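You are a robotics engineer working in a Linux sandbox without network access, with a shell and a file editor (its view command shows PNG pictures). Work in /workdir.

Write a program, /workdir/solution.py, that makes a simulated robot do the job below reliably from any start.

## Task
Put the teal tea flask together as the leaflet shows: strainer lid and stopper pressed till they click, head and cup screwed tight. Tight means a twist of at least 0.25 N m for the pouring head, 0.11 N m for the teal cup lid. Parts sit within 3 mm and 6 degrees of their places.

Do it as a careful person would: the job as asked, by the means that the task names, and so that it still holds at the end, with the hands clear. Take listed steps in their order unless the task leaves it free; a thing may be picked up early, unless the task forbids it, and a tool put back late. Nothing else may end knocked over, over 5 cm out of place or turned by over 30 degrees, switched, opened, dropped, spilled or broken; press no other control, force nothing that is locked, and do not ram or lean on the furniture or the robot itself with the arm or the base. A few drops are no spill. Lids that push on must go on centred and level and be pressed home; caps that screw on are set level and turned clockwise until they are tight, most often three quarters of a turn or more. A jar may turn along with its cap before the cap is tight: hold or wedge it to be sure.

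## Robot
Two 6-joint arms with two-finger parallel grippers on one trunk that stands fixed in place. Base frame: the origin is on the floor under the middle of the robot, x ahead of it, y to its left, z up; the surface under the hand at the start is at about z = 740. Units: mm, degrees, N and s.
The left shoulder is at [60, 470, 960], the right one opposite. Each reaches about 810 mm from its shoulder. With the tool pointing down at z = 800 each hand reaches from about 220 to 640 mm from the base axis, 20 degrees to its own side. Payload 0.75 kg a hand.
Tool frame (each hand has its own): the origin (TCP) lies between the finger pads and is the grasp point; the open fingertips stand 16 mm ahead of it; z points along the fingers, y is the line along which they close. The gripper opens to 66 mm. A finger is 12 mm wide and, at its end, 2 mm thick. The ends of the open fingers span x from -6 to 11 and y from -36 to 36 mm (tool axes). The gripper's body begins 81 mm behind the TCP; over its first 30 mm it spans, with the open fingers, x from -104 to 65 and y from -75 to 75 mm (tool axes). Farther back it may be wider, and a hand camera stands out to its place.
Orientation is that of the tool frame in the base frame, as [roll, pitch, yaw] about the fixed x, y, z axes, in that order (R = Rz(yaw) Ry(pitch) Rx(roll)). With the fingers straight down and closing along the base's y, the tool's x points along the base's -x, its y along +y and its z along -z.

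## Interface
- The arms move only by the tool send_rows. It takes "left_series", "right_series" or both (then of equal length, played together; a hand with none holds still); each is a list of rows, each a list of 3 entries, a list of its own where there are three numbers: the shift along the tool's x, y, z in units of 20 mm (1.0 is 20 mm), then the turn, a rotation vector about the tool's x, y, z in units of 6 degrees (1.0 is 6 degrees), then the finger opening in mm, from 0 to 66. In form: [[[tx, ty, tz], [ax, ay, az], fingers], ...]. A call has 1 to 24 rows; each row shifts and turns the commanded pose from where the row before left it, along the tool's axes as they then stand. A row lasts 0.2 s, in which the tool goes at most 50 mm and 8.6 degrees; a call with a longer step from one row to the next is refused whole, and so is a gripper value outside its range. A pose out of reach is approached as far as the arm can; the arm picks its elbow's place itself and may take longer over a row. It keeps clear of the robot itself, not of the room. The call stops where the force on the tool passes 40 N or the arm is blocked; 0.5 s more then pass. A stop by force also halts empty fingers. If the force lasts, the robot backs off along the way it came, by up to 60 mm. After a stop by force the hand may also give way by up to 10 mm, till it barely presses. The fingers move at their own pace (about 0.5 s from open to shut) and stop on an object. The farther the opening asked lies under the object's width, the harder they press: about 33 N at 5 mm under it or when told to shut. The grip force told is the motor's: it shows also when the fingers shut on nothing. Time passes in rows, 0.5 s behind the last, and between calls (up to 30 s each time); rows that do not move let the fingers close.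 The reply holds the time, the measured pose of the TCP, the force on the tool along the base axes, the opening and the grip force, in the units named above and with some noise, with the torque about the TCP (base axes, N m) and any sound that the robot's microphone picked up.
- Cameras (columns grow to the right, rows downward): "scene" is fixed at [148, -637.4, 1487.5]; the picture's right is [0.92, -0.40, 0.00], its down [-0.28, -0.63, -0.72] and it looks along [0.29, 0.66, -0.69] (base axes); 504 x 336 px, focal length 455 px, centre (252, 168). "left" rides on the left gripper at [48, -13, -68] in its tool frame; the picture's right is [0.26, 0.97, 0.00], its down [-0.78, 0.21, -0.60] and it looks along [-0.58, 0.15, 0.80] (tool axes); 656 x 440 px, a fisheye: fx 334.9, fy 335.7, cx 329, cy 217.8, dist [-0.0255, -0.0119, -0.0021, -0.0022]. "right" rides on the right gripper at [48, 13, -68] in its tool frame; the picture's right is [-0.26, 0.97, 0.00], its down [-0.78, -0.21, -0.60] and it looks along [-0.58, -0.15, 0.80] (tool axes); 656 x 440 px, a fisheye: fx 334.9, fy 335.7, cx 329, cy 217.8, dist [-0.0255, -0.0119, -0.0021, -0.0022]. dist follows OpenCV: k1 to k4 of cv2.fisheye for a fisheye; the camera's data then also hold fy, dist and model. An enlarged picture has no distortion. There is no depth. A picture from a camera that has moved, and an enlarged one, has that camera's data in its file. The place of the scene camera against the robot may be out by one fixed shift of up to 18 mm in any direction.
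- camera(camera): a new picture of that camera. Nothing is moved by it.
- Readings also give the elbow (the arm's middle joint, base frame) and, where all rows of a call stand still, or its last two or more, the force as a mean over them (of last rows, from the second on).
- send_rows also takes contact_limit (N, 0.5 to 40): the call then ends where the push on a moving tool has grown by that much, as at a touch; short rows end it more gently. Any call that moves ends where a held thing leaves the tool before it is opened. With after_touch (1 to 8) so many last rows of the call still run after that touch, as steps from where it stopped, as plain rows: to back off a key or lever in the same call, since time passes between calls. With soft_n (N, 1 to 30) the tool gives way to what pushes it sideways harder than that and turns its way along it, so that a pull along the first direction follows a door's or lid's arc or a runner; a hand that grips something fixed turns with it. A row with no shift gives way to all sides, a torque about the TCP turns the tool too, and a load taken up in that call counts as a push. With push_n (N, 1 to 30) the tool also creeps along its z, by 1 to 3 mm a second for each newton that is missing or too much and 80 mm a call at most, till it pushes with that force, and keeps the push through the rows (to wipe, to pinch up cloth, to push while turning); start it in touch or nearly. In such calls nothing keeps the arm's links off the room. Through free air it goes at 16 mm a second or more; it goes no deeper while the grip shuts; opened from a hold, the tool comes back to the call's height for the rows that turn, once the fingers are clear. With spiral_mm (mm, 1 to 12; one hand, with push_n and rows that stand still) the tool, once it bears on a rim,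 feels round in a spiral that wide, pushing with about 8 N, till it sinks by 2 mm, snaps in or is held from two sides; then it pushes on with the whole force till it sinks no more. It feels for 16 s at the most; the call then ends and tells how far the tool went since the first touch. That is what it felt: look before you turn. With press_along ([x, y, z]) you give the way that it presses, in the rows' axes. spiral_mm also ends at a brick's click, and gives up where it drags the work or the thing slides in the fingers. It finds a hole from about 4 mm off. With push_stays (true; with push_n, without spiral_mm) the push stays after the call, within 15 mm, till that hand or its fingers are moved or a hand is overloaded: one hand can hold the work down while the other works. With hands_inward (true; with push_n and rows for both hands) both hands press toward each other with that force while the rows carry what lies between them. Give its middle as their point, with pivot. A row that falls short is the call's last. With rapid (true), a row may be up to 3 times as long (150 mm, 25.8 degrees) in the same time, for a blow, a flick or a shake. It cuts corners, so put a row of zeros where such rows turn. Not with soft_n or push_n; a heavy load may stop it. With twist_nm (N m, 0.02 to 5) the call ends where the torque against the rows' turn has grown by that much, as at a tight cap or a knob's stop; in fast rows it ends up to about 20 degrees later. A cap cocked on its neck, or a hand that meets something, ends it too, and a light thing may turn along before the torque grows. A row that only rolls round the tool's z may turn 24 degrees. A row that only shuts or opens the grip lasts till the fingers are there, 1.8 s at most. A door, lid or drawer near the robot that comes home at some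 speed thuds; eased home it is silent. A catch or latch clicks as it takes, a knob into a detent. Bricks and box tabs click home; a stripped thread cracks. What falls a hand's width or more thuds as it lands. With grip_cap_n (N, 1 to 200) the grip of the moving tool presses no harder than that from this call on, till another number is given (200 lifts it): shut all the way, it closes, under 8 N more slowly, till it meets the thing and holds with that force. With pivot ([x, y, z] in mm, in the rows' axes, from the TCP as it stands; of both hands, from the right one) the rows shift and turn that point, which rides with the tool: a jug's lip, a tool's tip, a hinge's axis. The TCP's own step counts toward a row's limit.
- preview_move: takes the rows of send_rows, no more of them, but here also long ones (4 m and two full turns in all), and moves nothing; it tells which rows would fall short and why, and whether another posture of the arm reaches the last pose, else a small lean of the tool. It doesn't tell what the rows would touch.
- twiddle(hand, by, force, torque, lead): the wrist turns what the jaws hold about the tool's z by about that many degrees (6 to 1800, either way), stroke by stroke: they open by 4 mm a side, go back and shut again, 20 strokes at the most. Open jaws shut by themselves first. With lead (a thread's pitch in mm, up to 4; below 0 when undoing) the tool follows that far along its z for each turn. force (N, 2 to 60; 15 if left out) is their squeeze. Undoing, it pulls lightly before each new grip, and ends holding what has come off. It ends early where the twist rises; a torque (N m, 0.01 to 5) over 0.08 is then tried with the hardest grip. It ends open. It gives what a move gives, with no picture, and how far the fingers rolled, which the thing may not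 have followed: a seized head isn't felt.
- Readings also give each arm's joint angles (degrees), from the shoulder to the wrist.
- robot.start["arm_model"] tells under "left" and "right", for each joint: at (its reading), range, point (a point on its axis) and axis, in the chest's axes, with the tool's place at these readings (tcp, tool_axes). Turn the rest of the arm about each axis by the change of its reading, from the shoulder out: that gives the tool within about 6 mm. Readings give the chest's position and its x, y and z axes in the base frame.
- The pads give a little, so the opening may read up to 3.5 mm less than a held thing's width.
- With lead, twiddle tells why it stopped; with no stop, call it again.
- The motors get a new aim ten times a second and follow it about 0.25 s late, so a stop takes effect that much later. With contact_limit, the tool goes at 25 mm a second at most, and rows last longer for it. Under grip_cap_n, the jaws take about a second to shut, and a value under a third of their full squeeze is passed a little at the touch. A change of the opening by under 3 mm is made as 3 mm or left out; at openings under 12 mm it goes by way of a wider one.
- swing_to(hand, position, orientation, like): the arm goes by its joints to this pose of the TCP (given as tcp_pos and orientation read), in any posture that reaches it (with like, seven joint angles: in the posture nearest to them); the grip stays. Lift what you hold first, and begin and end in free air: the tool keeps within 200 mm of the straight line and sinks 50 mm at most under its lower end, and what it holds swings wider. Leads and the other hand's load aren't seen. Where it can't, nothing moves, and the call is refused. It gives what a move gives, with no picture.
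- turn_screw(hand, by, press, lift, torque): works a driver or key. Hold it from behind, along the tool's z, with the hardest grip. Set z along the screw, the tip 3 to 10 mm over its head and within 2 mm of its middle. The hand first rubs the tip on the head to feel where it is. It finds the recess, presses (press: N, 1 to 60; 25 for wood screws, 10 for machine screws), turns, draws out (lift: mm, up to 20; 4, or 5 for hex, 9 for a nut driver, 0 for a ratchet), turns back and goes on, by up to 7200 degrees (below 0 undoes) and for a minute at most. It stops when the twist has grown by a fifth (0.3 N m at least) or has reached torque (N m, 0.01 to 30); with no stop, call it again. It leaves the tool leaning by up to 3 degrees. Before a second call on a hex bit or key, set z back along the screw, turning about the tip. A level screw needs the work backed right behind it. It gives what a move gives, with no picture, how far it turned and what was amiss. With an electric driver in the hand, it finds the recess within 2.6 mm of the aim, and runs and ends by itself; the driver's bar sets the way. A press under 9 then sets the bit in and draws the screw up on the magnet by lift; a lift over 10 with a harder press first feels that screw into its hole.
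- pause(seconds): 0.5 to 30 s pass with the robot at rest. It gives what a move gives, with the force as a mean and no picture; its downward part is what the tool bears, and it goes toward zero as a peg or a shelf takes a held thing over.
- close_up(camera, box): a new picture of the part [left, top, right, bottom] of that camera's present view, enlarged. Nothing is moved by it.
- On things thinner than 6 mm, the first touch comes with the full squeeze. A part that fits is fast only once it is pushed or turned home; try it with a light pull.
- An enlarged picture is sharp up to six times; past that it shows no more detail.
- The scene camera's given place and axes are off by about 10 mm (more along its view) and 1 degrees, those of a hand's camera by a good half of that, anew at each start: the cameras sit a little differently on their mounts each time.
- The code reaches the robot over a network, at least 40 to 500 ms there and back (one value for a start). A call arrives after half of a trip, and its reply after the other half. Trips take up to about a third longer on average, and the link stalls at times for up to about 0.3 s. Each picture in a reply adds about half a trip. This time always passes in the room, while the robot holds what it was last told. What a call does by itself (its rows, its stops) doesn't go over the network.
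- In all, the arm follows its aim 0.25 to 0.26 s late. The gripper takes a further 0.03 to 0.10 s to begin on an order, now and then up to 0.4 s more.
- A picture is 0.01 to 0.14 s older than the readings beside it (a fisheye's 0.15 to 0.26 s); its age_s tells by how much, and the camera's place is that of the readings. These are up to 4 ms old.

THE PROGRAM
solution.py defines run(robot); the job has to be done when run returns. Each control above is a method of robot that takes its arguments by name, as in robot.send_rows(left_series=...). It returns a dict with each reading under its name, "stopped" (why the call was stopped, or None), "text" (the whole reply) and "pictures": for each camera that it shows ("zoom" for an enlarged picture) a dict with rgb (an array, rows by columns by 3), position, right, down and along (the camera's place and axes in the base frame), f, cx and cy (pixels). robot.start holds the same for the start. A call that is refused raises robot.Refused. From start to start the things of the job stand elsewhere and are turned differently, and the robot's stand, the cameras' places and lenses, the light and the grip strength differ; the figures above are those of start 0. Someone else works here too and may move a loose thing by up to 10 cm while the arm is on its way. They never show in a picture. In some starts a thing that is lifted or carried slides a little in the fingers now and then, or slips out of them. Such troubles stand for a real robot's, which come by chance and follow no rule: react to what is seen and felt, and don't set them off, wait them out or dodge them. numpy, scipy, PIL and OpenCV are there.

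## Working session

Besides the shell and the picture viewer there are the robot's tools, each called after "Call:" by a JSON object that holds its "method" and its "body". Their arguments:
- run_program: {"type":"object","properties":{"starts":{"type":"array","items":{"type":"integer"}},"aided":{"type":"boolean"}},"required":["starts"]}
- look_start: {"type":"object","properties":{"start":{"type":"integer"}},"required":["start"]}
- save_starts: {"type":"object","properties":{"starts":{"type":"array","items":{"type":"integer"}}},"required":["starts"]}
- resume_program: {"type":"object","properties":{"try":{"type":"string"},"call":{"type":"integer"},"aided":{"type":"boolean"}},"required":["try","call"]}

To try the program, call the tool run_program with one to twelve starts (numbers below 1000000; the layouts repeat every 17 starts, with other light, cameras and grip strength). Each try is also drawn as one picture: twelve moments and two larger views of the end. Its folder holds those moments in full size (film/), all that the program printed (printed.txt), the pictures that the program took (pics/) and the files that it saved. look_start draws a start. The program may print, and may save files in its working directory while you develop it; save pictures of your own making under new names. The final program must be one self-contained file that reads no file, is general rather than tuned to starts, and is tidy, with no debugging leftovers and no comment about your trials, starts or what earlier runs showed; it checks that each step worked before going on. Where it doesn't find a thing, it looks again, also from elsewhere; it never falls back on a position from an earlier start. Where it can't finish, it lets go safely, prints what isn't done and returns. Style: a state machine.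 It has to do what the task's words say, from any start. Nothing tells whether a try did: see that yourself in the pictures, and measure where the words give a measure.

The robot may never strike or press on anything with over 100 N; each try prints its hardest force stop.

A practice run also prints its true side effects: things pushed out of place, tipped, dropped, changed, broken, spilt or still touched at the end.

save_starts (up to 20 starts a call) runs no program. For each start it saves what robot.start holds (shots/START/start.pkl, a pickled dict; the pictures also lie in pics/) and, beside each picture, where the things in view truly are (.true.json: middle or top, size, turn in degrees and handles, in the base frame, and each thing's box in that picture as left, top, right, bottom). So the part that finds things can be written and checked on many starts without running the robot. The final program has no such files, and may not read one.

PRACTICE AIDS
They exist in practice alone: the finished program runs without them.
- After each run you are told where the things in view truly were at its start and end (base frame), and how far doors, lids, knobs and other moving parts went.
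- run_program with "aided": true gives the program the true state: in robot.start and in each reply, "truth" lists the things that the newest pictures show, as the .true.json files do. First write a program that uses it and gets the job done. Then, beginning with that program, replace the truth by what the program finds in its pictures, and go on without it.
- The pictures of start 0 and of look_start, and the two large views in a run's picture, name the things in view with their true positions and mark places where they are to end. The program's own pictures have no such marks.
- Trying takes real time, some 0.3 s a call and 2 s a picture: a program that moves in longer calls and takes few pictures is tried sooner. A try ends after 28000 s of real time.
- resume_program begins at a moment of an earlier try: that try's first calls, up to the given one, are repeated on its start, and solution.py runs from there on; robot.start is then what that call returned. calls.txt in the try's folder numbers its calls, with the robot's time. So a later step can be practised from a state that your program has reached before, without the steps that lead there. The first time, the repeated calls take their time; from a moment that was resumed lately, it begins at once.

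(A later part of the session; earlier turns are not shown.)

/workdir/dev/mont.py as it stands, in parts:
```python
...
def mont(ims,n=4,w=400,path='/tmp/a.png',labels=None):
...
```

View /tmp/a.png

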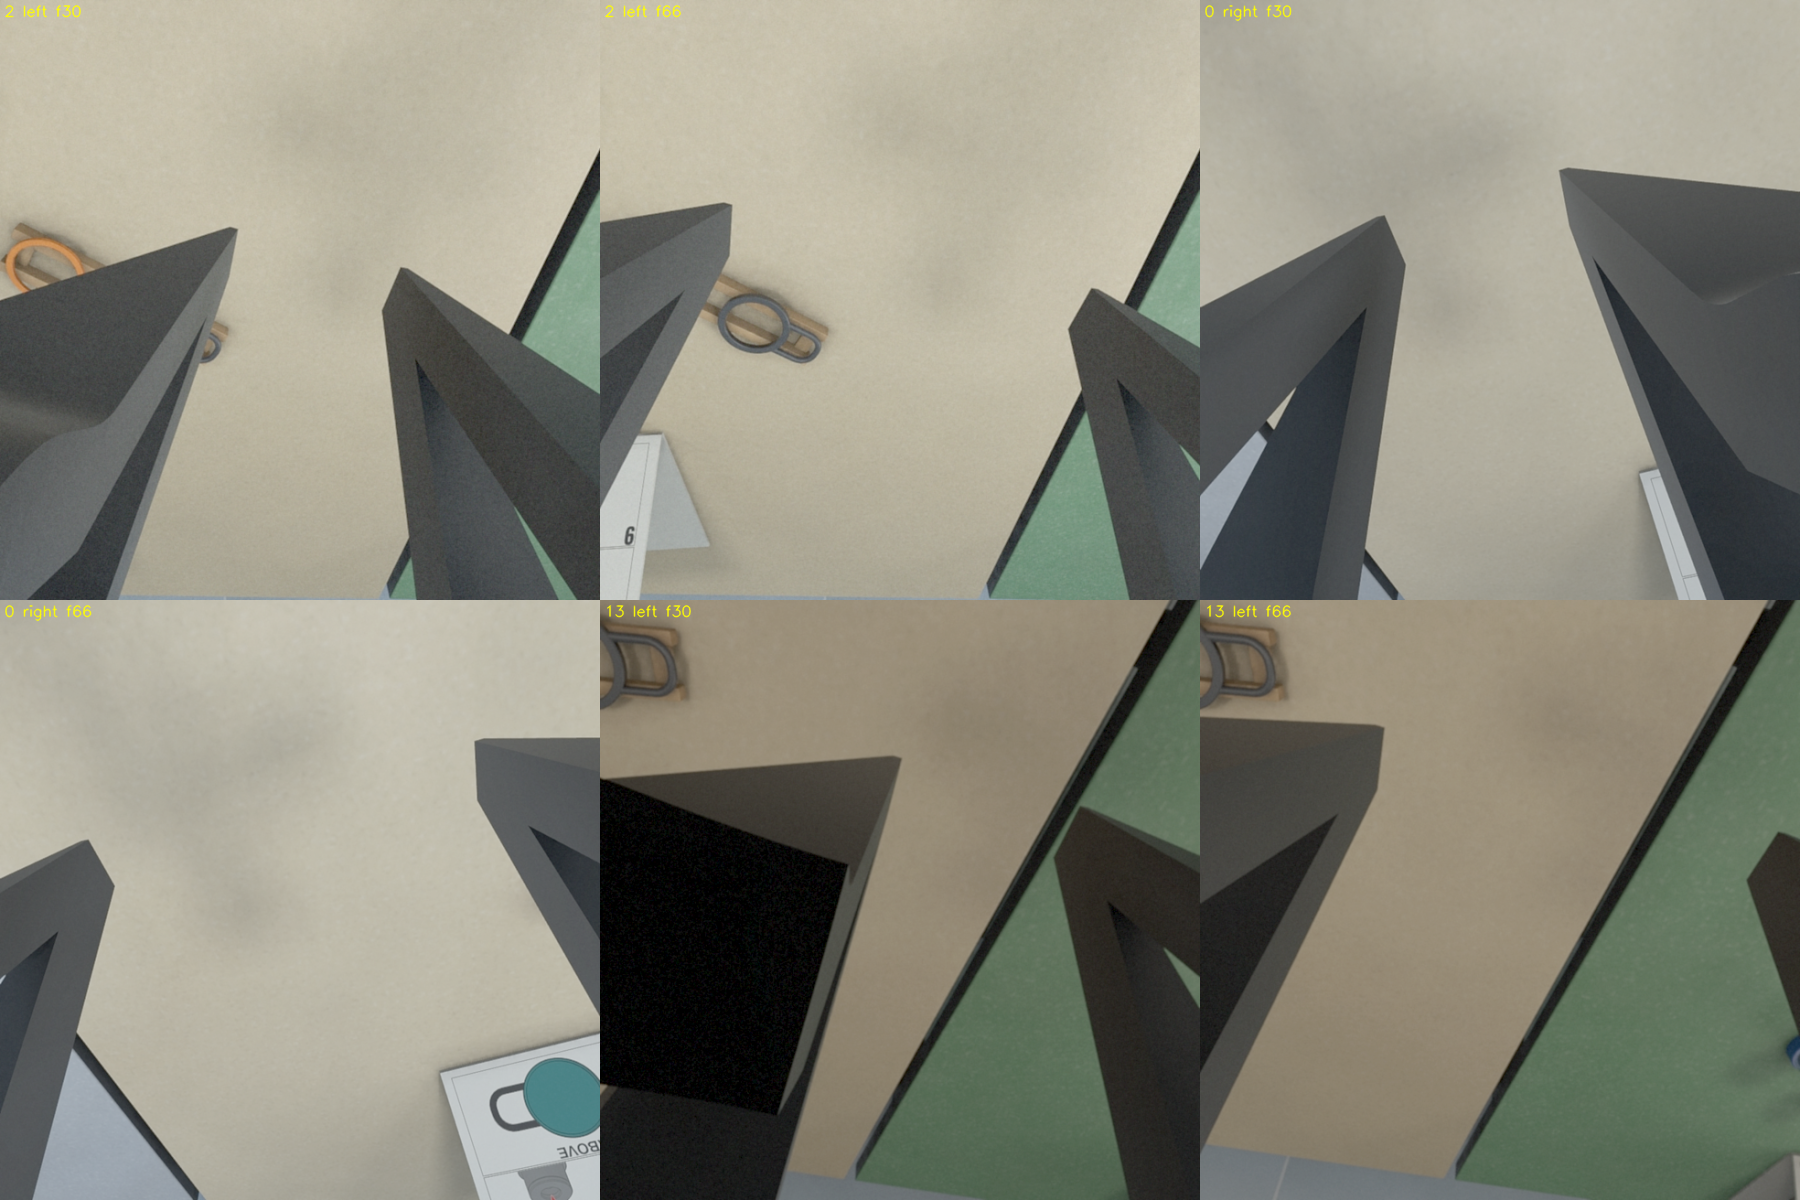

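```bash
cd /workdir; ls -la . dev runs; cat dev/kin.py
```

```text
.:
total 40
drwxr-xr-x  7 agent agent 4096 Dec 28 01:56 .
drwxr-xr-x 22 root  root  4096 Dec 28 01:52 ..
drwxr-xr-x  2 agent agent 4096 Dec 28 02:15 dev
drwxr-xr-x  2 agent agent 4096 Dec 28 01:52 pics
drwxr-xr-x 15 agent agent 4096 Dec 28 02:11 runs
drwxr-xr-x 19 agent agent 4096 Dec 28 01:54 shots
-rw-r--r--  1 agent agent 6644 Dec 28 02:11 solution.py
drwxr-xr-x  3 agent agent 4096 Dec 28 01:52 start0

dev:
total 112572
drwxr-xr-x 2 agent agent      4096 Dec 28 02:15 .
drwxr-xr-x 7 agent agent      4096 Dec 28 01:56 ..
-rw-r--r-- 1 agent agent      2910 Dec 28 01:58 base0.py
-rw-r--r-- 1 agent agent      2058 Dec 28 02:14 calshape.py
-rw-r--r-- 1 agent agent     34667 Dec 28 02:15 campose.pkl
-rw-r--r-- 1 agent agent 115184810 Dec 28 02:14 fits.pkl
-rw-r--r-- 1 agent agent      5202 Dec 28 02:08 kin.py
-rw-r--r-- 1 agent agent       670 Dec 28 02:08 mont.py
-rw-r--r-- 1 agent agent      1378 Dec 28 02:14 par.pkl
-rw-r--r-- 1 agent agent      1755 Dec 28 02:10 shapes0.py
-rw-r--r-- 1 agent agent      7302 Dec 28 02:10 vis0.py

runs:
total 60
drwxr-xr-x 15 agent agent 4096 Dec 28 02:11 .
drwxr-xr-x  7 agent agent 4096 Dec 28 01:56 ..
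drwxr-xr-x  4 agent agent 4096 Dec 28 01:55 002_start0
drwxr-xr-x  4 agent agent 4096 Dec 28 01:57 003_start0
drwxr-xr-x  4 agent agent 4096 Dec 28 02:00 004_start0
drwxr-xr-x  4 agent agent 4096 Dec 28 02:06 005_start0
drwxr-xr-x  4 agent agent 4096 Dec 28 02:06 005_start3
drwxr-xr-x  4 agent agent 4096 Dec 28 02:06 005_start5
drwxr-xr-x  4 agent agent 4096 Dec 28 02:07 006_start1
drwxr-xr-x  4 agent agent 4096 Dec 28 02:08 006_start13
drwxr-xr-x  4 agent agent 4096 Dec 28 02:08 006_start9
drwxr-xr-x  4 agent agent 4096 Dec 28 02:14 007_start0
drwxr-xr-x  4 agent agent 4096 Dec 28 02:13 007_start13
drwxr-xr-x  4 agent agent 4096 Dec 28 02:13 007_start2
drwxr-xr-x  4 agent agent 4096 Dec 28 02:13 007_start7
import numpy as np, pickle, time
from scipy.spatial.transform import Rotation as Rot
def rpy(o): return Rot.from_euler('xyz', o, degrees=True).as_matrix()
def pose(r,h): return np.array(r[h+'_tcp_pos'],float), rpy(r[h+'_orientation'])
DOWN=np.diag([-1.,1,-1])
def Rz(a): c,s=np.cos(np.radians(a)),np.sin(np.radians(a)); return np.array([[c,-s,0],[s,c,0],[0,0,1]])
def Ry(a): c,s=np.cos(np.radians(a)),np.sin(np.radians(a)); return np.array([[c,0,s],[0,1,0],[-s,0,c]])
def Rx(a): c,s=np.cos(np.radians(a)),np.sin(np.radians(a)); return np.array([[1,0,0],[0,c,-s],[0,s,c]])
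SH={'left':np.array([60,470,960.]),'right':np.array([60,-470,960.])}
FL=np.array([[0,0,1],[0,1,0],[-1,0,0.]])
def fk(h,q,full=False):
    P=[SH[h],SH[h]];R=Rz(q[0]);A=[R[:,2],R[:,1]]
    R=R@Ry(q[1]); p=SH[h]+R@[60,0,300];P.append(p);A.append(R[:,1])
    R=R@Ry(q[2]-90); p=p+R@[300,0,0];P+=[p,p,p];A.append(R[:,0])
    R=R@Rx(q[3]);A.append(R[:,1]);R=R@Ry(q[4]);A.append(R[:,0]); p=p+R@[200,0,0]
    R=R@Rx(q[5])@FL
    if full: return p,R,np.array([np.r_[np.cross(a,p-c),a] for a,c in zip(A,P)]).T
    return p,R
def ik(h,p,R,near=None):
    w=p-200*R[:,2]-SH[h]; q0=np.degrees(np.arctan2(w[1],w[0])); r=np.hypot(w[0],w[1]); D=np.hypot(r,w[2])
    L1=np.hypot(60,300)
    c=(L1**2+D*D-300**2)/(2*L1*D)
    if abs(c)>1: return None
    up=np.arctan2(w[2],r)+np.arccos(c)
    e=L1*np.array([np.cos(up),np.sin(up)])
    q1=np.degrees(np.arctan2(300,60)-up); q2=90-q1-np.degrees(np.arctan2(w[2]-e[1],r-e[0]))
    M=(Rz(q0)@Ry(q1+q2-90)).T@R@FL.T
    b=np.degrees(np.arccos(np.clip(M[0,0],-1,1))); a=np.degrees(np.arctan2(M[1,0],-M[2,0])); c=np.degrees(np.arctan2(M[0,1],M[0,2]))
    w180=lambda x:(x+180)%360-180
    S=[np.array([q0,q1,q2,a,b,c]),np.array([q0,q1,q2,w180(a+180),-b,w180(c+180)])]
    n=0 if near is None else near[3]
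    return min(S,key=lambda s:abs(s[3]-n))
def joints(r,h):
    j=np.array(r[h+'_joint angles'])[[0,1,3,4,5,6]]
    return j*([1,1,1,1,1,1] if h=='right' else [-1,1,1,-1,1,-1])
def like(h,q):
    q=q*([1,1,1,1,1,1] if h=='right' else [-1,1,1,-1,1,-1]); return [float(x) for x in np.insert(q,2,0)]
def rows(p0,R0,p1,R1,g,step=40,astep=8,n=None):
    rv=Rot.from_matrix(R0.T@R1).as_rotvec()
    if n is None: n=max(1,int(np.ceil(max(np.linalg.norm(p1-p0)/step,np.degrees(np.linalg.norm(rv))/astep))))
    out=[];R=R0
    for i in range(n):
        out.append([list(map(float,R.T@(p1-p0)/n/20)),list(map(float,np.degrees(rv)/n/6)),float(g)])
        R=R@Rot.from_rotvec(rv/n).as_matrix()
    return out
LOG=[]
class A:
    def __init__(s,robot,h):
        s.robot=robot;s.h=h;s.p,s.R=pose(robot.start,h);s.g=66;s.r=robot.start;s.quiet=False
    def go(s,p,R=None,g=None,hold=0,**kw):
        p=np.array(p,float)
        R=s.R if R is None else R
        if g is not None: s.g=g
        rk={k:kw.pop(k) for k in ('step','astep','n') if k in kw}
        rr=rows(s.p,s.R,p,R,s.g,**rk)+[[[0,0,0],[0,0,0],float(s.g)]]*hold
        for i in range(0,len(rr),24):
            s.r=s.robot.send_rows(**{s.h+'_series':rr[i:i+24]},**kw)
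        s.p,s.R=p,R
        s.show()
        return s.r
    def swing(s,p,R,q=None):
        p=np.array(p,float)
        if q is None: q=ik(s.h,p,R)
        s.r=s.robot.swing_to(hand=s.h,position=p.tolist(),orientation=Rot.from_matrix(R).as_euler('xyz',degrees=True).tolist(),like=like(s.h,q))
        s.p,s.R=p,R; s.show(); return s.r
    def show(s):
        pm,Rm=pose(s.r,s.h)
        LOG.append(('move',s.h,s.p,s.R,{k:v for k,v in s.r.items() if k!='pictures'}))
        if not s.quiet: print(s.h[0],s.r['t'],'c',s.p.round(1),'e',(pm-s.p).round(1),np.degrees(Rot.from_matrix(Rm@s.R.T).as_rotvec()).round(1),'F',s.r[s.h+'_contact_force'],'w',s.r[s.h+'_gripper_width'],s.r['stopped'] or '')
CAM={'left':np.array([47.5,-12.5,-67.3]),'right':np.array([47.5,12.5,-67.3])}
def proj(pic,P):
    d=np.atleast_2d(P)-pic['position']
    x,y,z=d@pic['right'],d@pic['down'],d@pic['along']
    if 'dist' in pic and pic.get('model')=='fisheye':
        r=np.hypot(x,y)+1e-9; th=np.arctan2(r,z); k=pic['dist']
        td=th*(1+k[0]*th**2+k[1]*th**4+k[2]*th**6+k[3]*th**8)
        return np.c_[pic['cx']+pic['f']*td*x/r,pic['cy']+pic['fy']*td*y/r]
    return np.c_[pic['cx']+pic['f']*x/z,pic['cy']+pic['f']*y/z]
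def campic(a):
    p,R=pose(a.r,a.h); s=a.robot.start; p0,R0=pose(s,a.h); q=dict(s['pictures'][a.h]); M=R@R0.T
    q['position']=p+M@(q['position']-p0)
    for k in('right','down','along'): q[k]=M@q[k]
    return q
def zoom(a,P,rad,tag=''):
    q=campic(a); u=proj(q,P)[0]; h=335*rad/np.linalg.norm(P-q['position'])
    box=[int(max(0,u[0]-h)),int(max(0,u[1]-h)),int(min(656,u[0]+h)),int(min(440,u[1]+h))]
    r=a.robot.close_up(camera=a.h,box=box);z=r['pictures']['zoom']
    LOG.append(('zoom',a.h,tag,z,{k:v for k,v in a.r.items() if k!='pictures'},box,r.get('truth')));return z
def snap(a,tag=''):
    r=a.robot.camera(camera=a.h);z=r['pictures'][a.h]
    LOG.append(('pic',a.h,tag,z,{k:v for k,v in a.r.items() if k!='pictures'},None,r.get('truth')));return z
def lookpose(h,P,dist,pitch,az):
    R=Rz(az)@Ry(-pitch)@DOWN
    al=R@np.array([-.58,.15 if h=='left' else -.15,.80])
    return np.array(P)-dist*al-R@CAM[h],R
def save(): pickle.dump(LOG,open('log.pkl','wb'))
```

```bash
cd /workdir; cat dev/vis0.py dev/shapes0.py dev/mont.py; cat solution.py | tail -80
```

```text
import numpy as np, cv2
from scipy.spatial.transform import Rotation
from scipy.ndimage import gaussian_filter1d
UP=np.array([0.,0,1])
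def unit(v): return v/np.linalg.norm(v,axis=-1,keepdims=True)
def turn(v): return Rotation.from_rotvec(v).as_matrix()
class Shape:
    def __init__(s,profile,marks=()):
        s.rz=np.array(profile,float); s.marks=list(marks)
        d=np.roll(s.rz,-1,0)-s.rz
        s.normal=unit(np.c_[d[:,1],-d[:,0]]); s.step=d
        s.height=s.rz[:,1].max(); s.radius=s.rz[:,0].max()
        b=np.roll(d,1,0); s.convex=b[:,0]*d[:,1]-b[:,1]*d[:,0]>1e-9
class Solid:
    def __init__(s,shape,foot,axis=UP):
        s.shape=shape; s.foot=np.array(foot,float); s.axis=unit(np.array(axis,float))
    @property
    def middle(s): return s.foot+s.axis*s.shape.height/2
    def frame(s):
        a=unit(np.cross(s.axis,[1,0,0] if abs(s.axis[0])<.8 else [0,1,0])); return np.c_[a,np.cross(s.axis,a),s.axis]
    def moved(s,d):
        F=s.frame(); ax=turn(F[:,:2]@d[3:5])@s.axis
        return Solid(s.shape,s.middle+d[:3]-ax*s.shape.height/2,ax)
    def hides(s,eye,P,gap=.35):
        F=s.frame(); o=(P-s.foot)@F; d=(eye-P)@F; L=np.linalg.norm(d,axis=1,keepdims=True); d=d/L
        sh=s.shape; use=(sh.rz[:,0]>0)|(sh.step[:,0]!=0)
        r0,z0=sh.rz[use].T; dr,dz=sh.step[use].T; flat=np.abs(dz)<1e-6
        ox,oy,oz=o.T[:,:,None]; dx,dy,dzz=d.T[:,:,None]
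        with np.errstate(all='ignore'):
            t=(z0[flat]-oz)/dzz; u=(np.hypot(ox+t*dx,oy+t*dy)-r0[flat])/dr[flat]
            hit=((t>gap)&(t<L)&(u>0)&(u<1)).any(1)
            k=dr[~flat]/dz[~flat]; g=r0[~flat]+k*(oz-z0[~flat])
            a=dx*dx+dy*dy-(k*dzz)**2; b=ox*dx+oy*dy-g*k*dzz; c=ox*ox+oy*oy-g*g
            q=np.sqrt(b*b-a*c)
            for t in((-b+q)/a,(-b-q)/a):
                u=(oz+t*dzz-z0[~flat])/dz[~flat]
                hit|=((t>gap)&(t<L)&(u>0)&(u<1)).any(1)
        return hit
    def contour(s,eye,gap=1.5):
        F=s.frame(); c=(eye-s.foot)@F; sh=s.shape; rho=np.hypot(c[0],c[1]); a0=np.arctan2(c[1],c[0])
        P,T,K=[],[],[]
        for i,(r,z) in enumerate(sh.rz):
            n0,n1=sh.normal[i-1],sh.normal[i]
            if r>0 and (sh.convex[i] or i in sh.marks):
                a=np.linspace(0,2*np.pi,int(2*np.pi*r/gap)+4,endpoint=False); h=rho*np.cos(a-a0)-r
                f0=n0[0]*h+n0[1]*(c[2]-z)>0; f1=n1[0]*h+n1[1]*(c[2]-z)>0
                keep=(f0|f1) if i in sh.marks else f0!=f1
                a=a[keep]
                P.append(np.c_[r*np.cos(a),r*np.sin(a),0*a+z]); T.append(np.c_[-np.sin(a),np.cos(a),0*a]*np.where(f0[keep],1,-1)[:,None]); K.append(np.c_[0*a+i,0*a,(f0!=f1)[keep]])
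            if n1[0]>.3 and np.hypot(*sh.step[i])>2.5:
                w=(r-n1[1]*(c[2]-z)/n1[0])/max(rho,1e-6)
                if abs(w)<1:
                    n=int(np.hypot(*sh.step[i])/gap)+1; u=(np.arange(n)+.5)/n; rr,zz=(sh.rz[i]+u[:,None]*sh.step[i]).T
                    for sg in(1,-1):
                        a=a0+sg*np.arccos(w); e=np.array([np.cos(a),np.sin(a)])
                        P.append(np.c_[rr[:,None]*e,zz]); T.append(np.tile(-sg*unit(np.r_[sh.step[i,0]*e,sh.step[i,1]]),(n,1))); K.append(np.c_[0*u+i,u,0*u+1])
        P=np.vstack(P)@F.T+s.foot; T=np.vstack(T)@F.T; K=np.vstack(K)
        ok=~s.hides(eye,P)
        return P[ok],T[ok],K[ok]
class View:
    def __init__(s,pic):
        s.pic=pic; s.eye=np.array(pic['position'],float); s.R=np.array([pic['right'],pic['down'],pic['along']],float)
        s.rgb=pic['rgb']; s.img=cv2.GaussianBlur(np.sqrt(s.rgb.astype(np.float32)+6)*16,(0,0),.8); s.f=pic['f']
    def project(s,P):
        x,y,z=((np.atleast_2d(P)-s.eye)@s.R.T).T; p=s.pic
        if 'dist' in p:
            r=np.hypot(x,y)+1e-9; th=np.arctan2(r,z); k=p['dist']
            td=th*(1+k[0]*th**2+k[1]*th**4+k[2]*th**6+k[3]*th**8)
            return np.c_[p['cx']+p['f']*td*x/r,p['cy']+p['fy']*td*y/r]-.5
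        return np.c_[p['cx']+p['f']*x/z,p['cy']+p['f']*y/z]-.5
    def inside(s,uv,m=3):
        h,w=s.rgb.shape[:2]; return (uv[:,0]>m)&(uv[:,0]<w-1-m)&(uv[:,1]>m)&(uv[:,1]<h-1-m)
    def sample(s,uv,img=None):
        return cv2.remap(s.img if img is None else img,uv[...,0].astype(np.float32),uv[...,1].astype(np.float32),cv2.INTER_LINEAR,borderMode=cv2.BORDER_REPLICATE)
    def edges(s,uv,t,reach):
        n=np.c_[t[:,1],-t[:,0]]; o=np.arange(-reach-2,reach+2.1,.5)
        g=uv[:,None]+o[None,:,None]*n[:,None]
        pr=sum(s.sample(g+k*t[:,None]) for k in(-3,-1.5,0,1.5,3))/5
        e=np.linalg.norm(gaussian_filter1d(pr,1.2,axis=1,order=1),axis=2)*2
        m,l,r=e[:,4:-4],e[:,3:-5],e[:,5:-3]
        peak=(m>l)&(m>=r)&(m>1.5)
        pos=o[4:-4]+.25*(l-r)/np.minimum(l-2*m+r,-1e-6)*peak
        return pos,np.where(peak,m/(m+6),0),n
def measure(view,solid,reach,gap=1.5):
    P,T,K=solid.contour(view.eye,gap); uv=view.project(P); ok=view.inside(uv); P,T,K,uv=P[ok],T[ok],K[ok],uv[ok]
    t=unit(view.project(P+.05*T)-uv); pos,w,n=view.edges(uv,t,reach)
    F=solid.frame(); D=[np.tile(e,(len(P),1)) for e in np.eye(3)]+[np.cross(F[:,k],P-solid.middle) for k in(0,1)]
    J=np.array([((view.project(P+1e-3*d)-uv)*n).sum(1)*1e3 for d in D]).T
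    return P,K,uv,n,J,pos,w
def pull(pos,w,at,sig):
    k=w*np.exp(-.5*((pos-at[:,None])/sig)**2); W=k.sum(1)
    return (k*pos).sum(1)/(W+1e-9), W/(W+.15)*k.max(1)
def search(view,solid,span):
    P,T,K=solid.contour(view.eye,2.5); uv=view.project(P); t=unit(view.project(P+.05*T)-uv); n=np.c_[t[:,1],-t[:,0]]
    k=4; sm=cv2.resize(view.img,None,fx=1/k,fy=1/k,interpolation=cv2.INTER_AREA)
    gx,gy=cv2.Sobel(sm,cv2.CV_32F,1,0)/8,cv2.Sobel(sm,cv2.CV_32F,0,1)/8
    mag=np.sqrt((gx*gx+gy*gy).sum(2)); E=[]
    for a in np.arange(12)*np.pi/12:
        e=np.linalg.norm(gx*np.cos(a)+gy*np.sin(a),axis=2); E.append(np.pad(cv2.GaussianBlur((e/(mag+1e-3))**6*mag/(mag+4),(0,0),.8),400))
    b=np.round(np.arctan2(n[:,1],n[:,0])/np.pi*12).astype(int)%12; c=view.project(solid.middle)[0]; m=int(span/k); best=(-1,)
    for sc in np.arange(.88,1.13,.02):
        q=np.round((c+(uv-c)*sc+.5)/k-.5).astype(int)+400
        S=sum(E[j][y-m:y+m+1,x-m:x+m+1] for (x,y),j in zip(q,b))/len(q)
        iy,ix=np.unravel_index(S.argmax(),S.shape)
        if S.max()>best[0]: best=(S.max(),sc,np.array([ix-m,iy-m])*k)
    _,sc,d=best; v=(solid.middle-view.eye)@view.R.T; v=np.r_[v[:2]+d*v[2]/view.f,v[2]]/sc
    return solid.moved(np.r_[view.eye+v@view.R-solid.middle,0,0])
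def fit(view,solid,tilt=.1,plan=((14,6),(10,4),(8,2.5),(5,1.5),(4,1),(3,.7))):
    a0=solid.axis
    for reach,sig in plan:
        P,K,uv,n,J,pos,w=measure(view,solid,reach); d=np.zeros(5)
        F=solid.frame(); off=np.cross(a0,solid.axis)@F[:,:2]
        for _ in range(5):
            r,k=pull(pos,w,J@d,sig); H=(J.T*k)@J/sig**2/10+np.diag([.01,.01,.01,tilt**-2,tilt**-2])
            d=np.linalg.solve(H,(J.T*k)@r/sig**2/10-np.r_[0,0,0,off]/tilt**2)
        solid=solid.moved(d)
    r,k=pull(pos,w,J@d,1.); solid.score=(k>.15).mean(); solid.rms=np.sqrt((k*(r-J@d)**2).sum()/k.sum())
    return solid
def draw(view,solids,k=1):
    im=cv2.resize((255*(view.rgb/255.)**.75).astype(np.uint8),None,fx=k,fy=k,interpolation=cv2.INTER_CUBIC)
    for s in solids:
        for u in view.project(s.contour(view.eye,1.5)[0]): cv2.circle(im,tuple(int(x) for x in((u+.5)*k-.5)*16),10,(255,0,255),-1,cv2.LINE_AA,4)
    return im
from vis0 import *
PAR={
'teal flask body':dict(R=29,fz=8,rb=26,sz=100,sc=1.5,rn=21,tz=111,rt=21.3,H=124,c=1,ri=17.5,ci=1),
'grip sleeve':dict(R=29.5,H=50,c=.5,ri=26.7),
'orange seal':dict(R=26,H=4,c=.8,ri=22),
'carry ring':dict(R=27.5,H=6,c=.8,ri=22),
'leaf basket':dict(R=20.5,H=60,rb=16.5,fz=49,c=.8,ri=14.5,ci=.8),
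'strainer lid':dict(R=20.5,H=21,rp=14,z0=6,z1=9,rk=6,c=.8),
'pouring head':dict(R=29,H=48,z0=16,ru=24.5,c=1,ri=10,ci=1),
'red stopper':dict(R=15,H=18,rp=9.5,z0=8,c=.8),
'teal cup lid':dict(R=29,H=51,c=1.2,c0=.5,b0=.7,b1=4.5)}
def shape(n,p):
    g=type('o',(),p); R,H,c=g.R,g.H,g.c
    if n=='teal flask body': return Shape([(0,0),(R-.8,0),(R,.8),(R,g.fz-.8),(R-.8,g.fz),(g.rb,g.fz),(g.rb,g.sz-g.sc),(g.rb-g.sc,g.sz),(g.rn,g.sz),(g.rn,g.tz),(g.rt,g.tz+.5),(g.rt,H-c),(g.rt-c,H),(g.ri+g.ci,H),(g.ri,H-g.ci),(g.ri,10),(0,10)],(5,8,14))
    if n in('grip sleeve','orange seal','carry ring'): r=g.ri; return Shape([(r+c,0),(R-c,0),(R,c),(R,H-c),(R-c,H),(r+c,H),(r,H-c),(r,c)],(3,6) if n=='grip sleeve' else ())
    if n=='leaf basket': return Shape([(0,0),(g.rb-c,0),(g.rb,c),(g.rb,g.fz),(R-c,g.fz),(R,g.fz+c),(R,H-c),(R-c,H),(g.ri+g.ci,H),(g.ri,H-g.ci),(g.ri,3),(0,3)],(9,))
    if n=='strainer lid': return Shape([(0,0),(g.rp-c,0),(g.rp,c),(g.rp,g.z0),(R-c,g.z0),(R,g.z0+c),(R,g.z1-c),(R-c,g.z1),(g.rk,g.z1),(g.rk,H-c),(g.rk-c,H),(0,H)],(8,))
    if n=='pouring head': return Shape([(0,0),(R-c,0),(R,c),(R,g.z0-c),(R-c,g.z0),(g.ru,g.z0),(g.ru,H-c),(g.ru-c,H),(g.ri+g.ci,H),(g.ri,H-g.ci),(g.ri,10),(0,10)],(9,))
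    if n=='red stopper': return Shape([(0,0),(g.rp-c,0),(g.rp,c),(g.rp,g.z0),(R-c,g.z0),(R,g.z0+c),(R,H-c),(R-c,H),(0,H)])
    if n=='teal cup lid': return Shape([(0,0),(R-g.c0,0),(R,g.c0),(R,g.b1),(R,H-c),(R-c,H),(0,H)],(3,))
import cv2,numpy as np
def mont(ims,n=4,w=400,path='/tmp/a.png',labels=None):
    out=[]
    for i,m in enumerate(ims):
        h=int(round(w*m.shape[0]/m.shape[1])); m=cv2.resize(np.ascontiguousarray(m),(w,h),interpolation=cv2.INTER_AREA if m.shape[1]>=w else cv2.INTER_CUBIC)
        if labels: cv2.putText(m,str(labels[i]),(4,16),0,.5,(255,255,0),1,cv2.LINE_AA)
        out.append(m)
    rows=[]
    for i in range(0,len(out),n):
        r=out[i:i+n];H=max(m.shape[0] for m in r)
        r=[np.pad(m,((0,H-m.shape[0]),(0,0),(0,0))) for m in r]
        while len(r)<n: r.append(r[0]*0)
        rows.append(np.hstack(r))
    cv2.imwrite(path,np.vstack(rows)[:,:,::-1])
LOG=[]
class A:
    def __init__(s,robot,h):
        s.robot=robot;s.h=h;s.p,s.R=pose(robot.start,h);s.g=66;s.r=robot.start;s.quiet=False
    def go(s,p,R=None,g=None,hold=0,**kw):
        p=np.array(p,float)
        R=s.R if R is None else R
        if g is not None: s.g=g
        rk={k:kw.pop(k) for k in ('step','astep','n') if k in kw}
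        rr=rows(s.p,s.R,p,R,s.g,**rk)+[[[0,0,0],[0,0,0],float(s.g)]]*hold
        for i in range(0,len(rr),24):
            s.r=s.robot.send_rows(**{s.h+'_series':rr[i:i+24]},**kw)
        s.p,s.R=p,R
        s.show()
        return s.r
    def swing(s,p,R,q=None):
        p=np.array(p,float)
        if q is None: q=ik(s.h,p,R)
        s.r=s.robot.swing_to(hand=s.h,position=p.tolist(),orientation=Rot.from_matrix(R).as_euler('xyz',degrees=True).tolist(),like=like(s.h,q))
        s.p,s.R=p,R; s.show(); return s.r
    def show(s):
        pm,Rm=pose(s.r,s.h)
        LOG.append(('move',s.h,s.p,s.R,{k:v for k,v in s.r.items() if k!='pictures'}))
        if not s.quiet: print(s.h[0],s.r['t'],'c',s.p.round(1),'e',(pm-s.p).round(1),np.degrees(Rot.from_matrix(Rm@s.R.T).as_rotvec()).round(1),'F',s.r[s.h+'_contact_force'],'w',s.r[s.h+'_gripper_width'],s.r['stopped'] or '')
CAM={'left':np.array([47.5,-12.5,-67.3]),'right':np.array([47.5,12.5,-67.3])}
def proj(pic,P):
    d=np.atleast_2d(P)-pic['position']
    x,y,z=d@pic['right'],d@pic['down'],d@pic['along']
    if 'dist' in pic and pic.get('model')=='fisheye':
        r=np.hypot(x,y)+1e-9; th=np.arctan2(r,z); k=pic['dist']
        td=th*(1+k[0]*th**2+k[1]*th**4+k[2]*th**6+k[3]*th**8)
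        return np.c_[pic['cx']+pic['f']*td*x/r,pic['cy']+pic['fy']*td*y/r]
    return np.c_[pic['cx']+pic['f']*x/z,pic['cy']+pic['f']*y/z]
def campic(a):
    p,R=pose(a.r,a.h); s=a.robot.start; p0,R0=pose(s,a.h); q=dict(s['pictures'][a.h]); M=R@R0.T
    q['position']=p+M@(q['position']-p0)
    for k in('right','down','along'): q[k]=M@q[k]
    return q
def zoom(a,P,rad,tag=''):
    q=campic(a); u=proj(q,P)[0]; h=335*rad/np.linalg.norm(P-q['position'])
    box=[int(max(0,u[0]-h)),int(max(0,u[1]-h)),int(min(656,u[0]+h)),int(min(440,u[1]+h))]
    r=a.robot.close_up(camera=a.h,box=box);z=r['pictures']['zoom']
    LOG.append(('zoom',a.h,tag,z,{k:v for k,v in a.r.items() if k!='pictures'},box,r.get('truth')));return z
def snap(a,tag=''):
    r=a.robot.camera(camera=a.h);z=r['pictures'][a.h]
    LOG.append(('pic',a.h,tag,z,{k:v for k,v in a.r.items() if k!='pictures'},None,r.get('truth')));return z
def lookpose(h,P,dist,pitch,az):
    R=Rz(az)@Ry(-pitch)@DOWN
    al=R@np.array([-.58,.15 if h=='left' else -.15,.80])
    return np.array(P)-dist*al-R@CAM[h],R
def save(): pickle.dump(LOG,open('log.pkl','wb'))
def run(robot):
    L=A(robot,'left'); Rr=A(robot,'right')
    T={t['name']:t for t in robot.start['truth']}
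    for a in (L,Rr): a.quiet=True
    def park(a): a.swing([280,SH[a.h][1]*.85,1020],DOWN)
    def box(a,b,tag):
        r=robot.close_up(camera=a.h,box=b);LOG.append(('zoom',a.h,tag,r['pictures']['zoom'],{k:v for k,v in a.r.items() if k!='pictures'},b,r.get('truth')))
    park(Rr);park(L)
    for a in (L,Rr):
        for g in (30,66):
            a.go(a.p,g=g,hold=4); snap(a,'f%d'%g); box(a,[160,90,500,330],'f%d'%g)
    rng=np.random.default_rng(int(abs(robot.start['left_tcp_pos'][1])*10))
    for a in (L,Rr):
      for n,t in T.items():
        if n in('ring rest','leaflet'): continue
        P=np.array(t['centre'])
        d=P[:2]-SH[a.h][:2]; az=np.degrees(np.arctan2(d[1],d[0]))
        for pitch,yaw in ((0,rng.uniform(-80,80)),(rng.uniform(15,35),0)):
            R=Rz(az+yaw)@Ry(-pitch)@DOWN
            p,R=lookpose(a.h,P,100,pitch,az+yaw); al=(P-p-R@CAM[a.h])/100
            p=p-al*(895-p[2])/-al[2]
            q=ik(a.h,p,R)
            if q is None or not 30<q[2]<130 or abs(q[4])<8 or np.linalg.norm(p[:2]-SH[a.h][:2])<300 or p[0]>560 or p[0]<200: continue
            try: a.swing(p+[0,0,40],R)
            except (robot.Refused,TypeError) as e: print(e); continue
            a.go(p,hold=2); zoom(a,P,max(t['size'])*.6+30,n); box(a,[70,0,590,400],'wide')
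            a.go(p+[0,0,50])
      park(a)
    save()
```

View /workdir/start0/pics/000_scene.png

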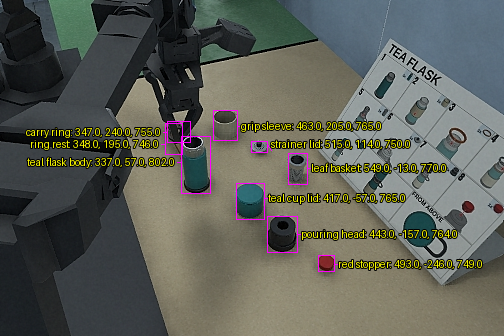

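```bash
cd /workdir; python3 - <<'E'
import pickle,numpy as np
for n in range(17):
    s=pickle.load(open(f'shots/{n}/start.pkl','rb'))
    import json
    T={}
    for c in ('scene','left','right'):
        j=json.load(open(f'shots/{n}/pics/000_{c}.true.json'))
        L=j if isinstance(j,list) else j.get('things',j)
        for t in L: T[t['name']]=t
    print(n,' '.join(f"{k.split()[-1][:4] if k not in('strainer lid','teal cup lid') else k.split()[-2][:4]}({int(T[k]['centre'][0])},{int(T[k]['centre'][1])})" for k in ['teal flask body','grip sleeve','orange seal','carry ring','leaf basket','strainer lid','pouring head','red stopper','teal cup lid','leaflet'] if k in T))
E
python3 - <<'E'
import sys,pickle; sys.path.insert(0,'/workdir/dev')
from mont import mont
ims=[];lab=[]
for st in (0,2,7,13):
    L=pickle.load(open(f'/workdir/runs/007_start{st}/log.pkl','rb'))
    for e in L:
        if e[0]=='zoom' and e[2] in('f30',): ims.append((255*(e[3]['rgb']/255.)**.7).astype('uint8')); lab.append(f'{st} {e[1]} {e[2]}')
mont(ims,4,400,labels=lab)
E
```

```text
0 body(337,57) slee(463,205) seal(350,140) ring(347,240) bask(549,-13) stra(515,114) head(443,-157) stop(493,-246) cup(417,-57)
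1 body(510,53) slee(674,278) seal(397,184) ring(379,282) bask(312,57) stra(512,210) head(373,-350) stop(595,52) cup(440,-73)
2 body(510,61) slee(322,182) seal(438,259) ring(483,348) bask(322,11) stra(540,177) head(458,-31) stop(365,-222) cup(531,-253)
3 body(503,-98) slee(306,143) seal(505,257) ring(474,352) bask(378,-97) stra(424,143) head(470,34) stop(382,-12) cup(405,-174) leaf(737,8)
4 body(322,65) slee(441,128) seal(478,230) ring(477,330) bask(563,31) stra(358,439) head(378,-49) stop(558,-73) cup(459,-284)
5 body(528,-294) slee(431,-78) seal(339,118) ring(323,217) bask(566,-179) stra(591,164) head(443,76) stop(446,-270) cup(313,-236)
6 body(456,87) slee(455,-52) seal(521,309) ring(524,408) bask(327,-11) stra(588,111) head(383,191) stop(543,-41) cup(563,-159) leaf(739,55)
7 body(547,-208) slee(556,148) seal(440,121) ring(437,220) bask(408,25) stra(531,14) head(335,146) stop(471,-63) cup(250,-17) leaf(761,24)
8 body(389,59) slee(567,7) seal(482,155) ring(435,243) bask(542,-93) stra(484,10) head(371,-206) stop(549,-381) cup(481,-185)
9 body(453,-16) slee(306,237) seal(525,195) ring(488,287) bask(615,-141) stra(377,79) head(320,-311) stop(547,81) cup(332,0)
10 body(420,-101) slee(569,-24) seal(466,267) ring(449,365) bask(584,378) stra(307,215) head(389,4) stop(446,167) cup(583,-298)
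11 body(481,32) slee(313,344) seal(461,323) ring(483,420) bask(608,109) stra(319,150) head(297,-152) stop(367,-3) cup(465,150)
12 body(353,187) slee(617,410) seal(506,253) ring(449,335) bask(452,173) stra(345,408) head(474,70) stop(551,79) cup(503,-55)
13 body(494,-5) slee(495,222) seal(378,139) ring(354,236) bask(523,-261) stra(441,-178) head(267,18) stop(552,-118) cup(258,-245)
14 body(415,-114) slee(280,136) seal(478,-19) ring(532,65) bask(601,224) stra(626,143) head(508,-262) stop(603,-242) cup(584,-162)
15 body(586,243) slee(528,370) seal(426,259) ring(414,358) bask(423,49) stra(510,-110) head(562,48) stop(395,-28) cup(384,-192) leaf(755,-48)
16 body(519,-43) slee(561,107) seal(387,126) ring(401,225) bask(333,-93) stra(531,198) head(382,-180) stop(406,-88) cup(586,-194)
```

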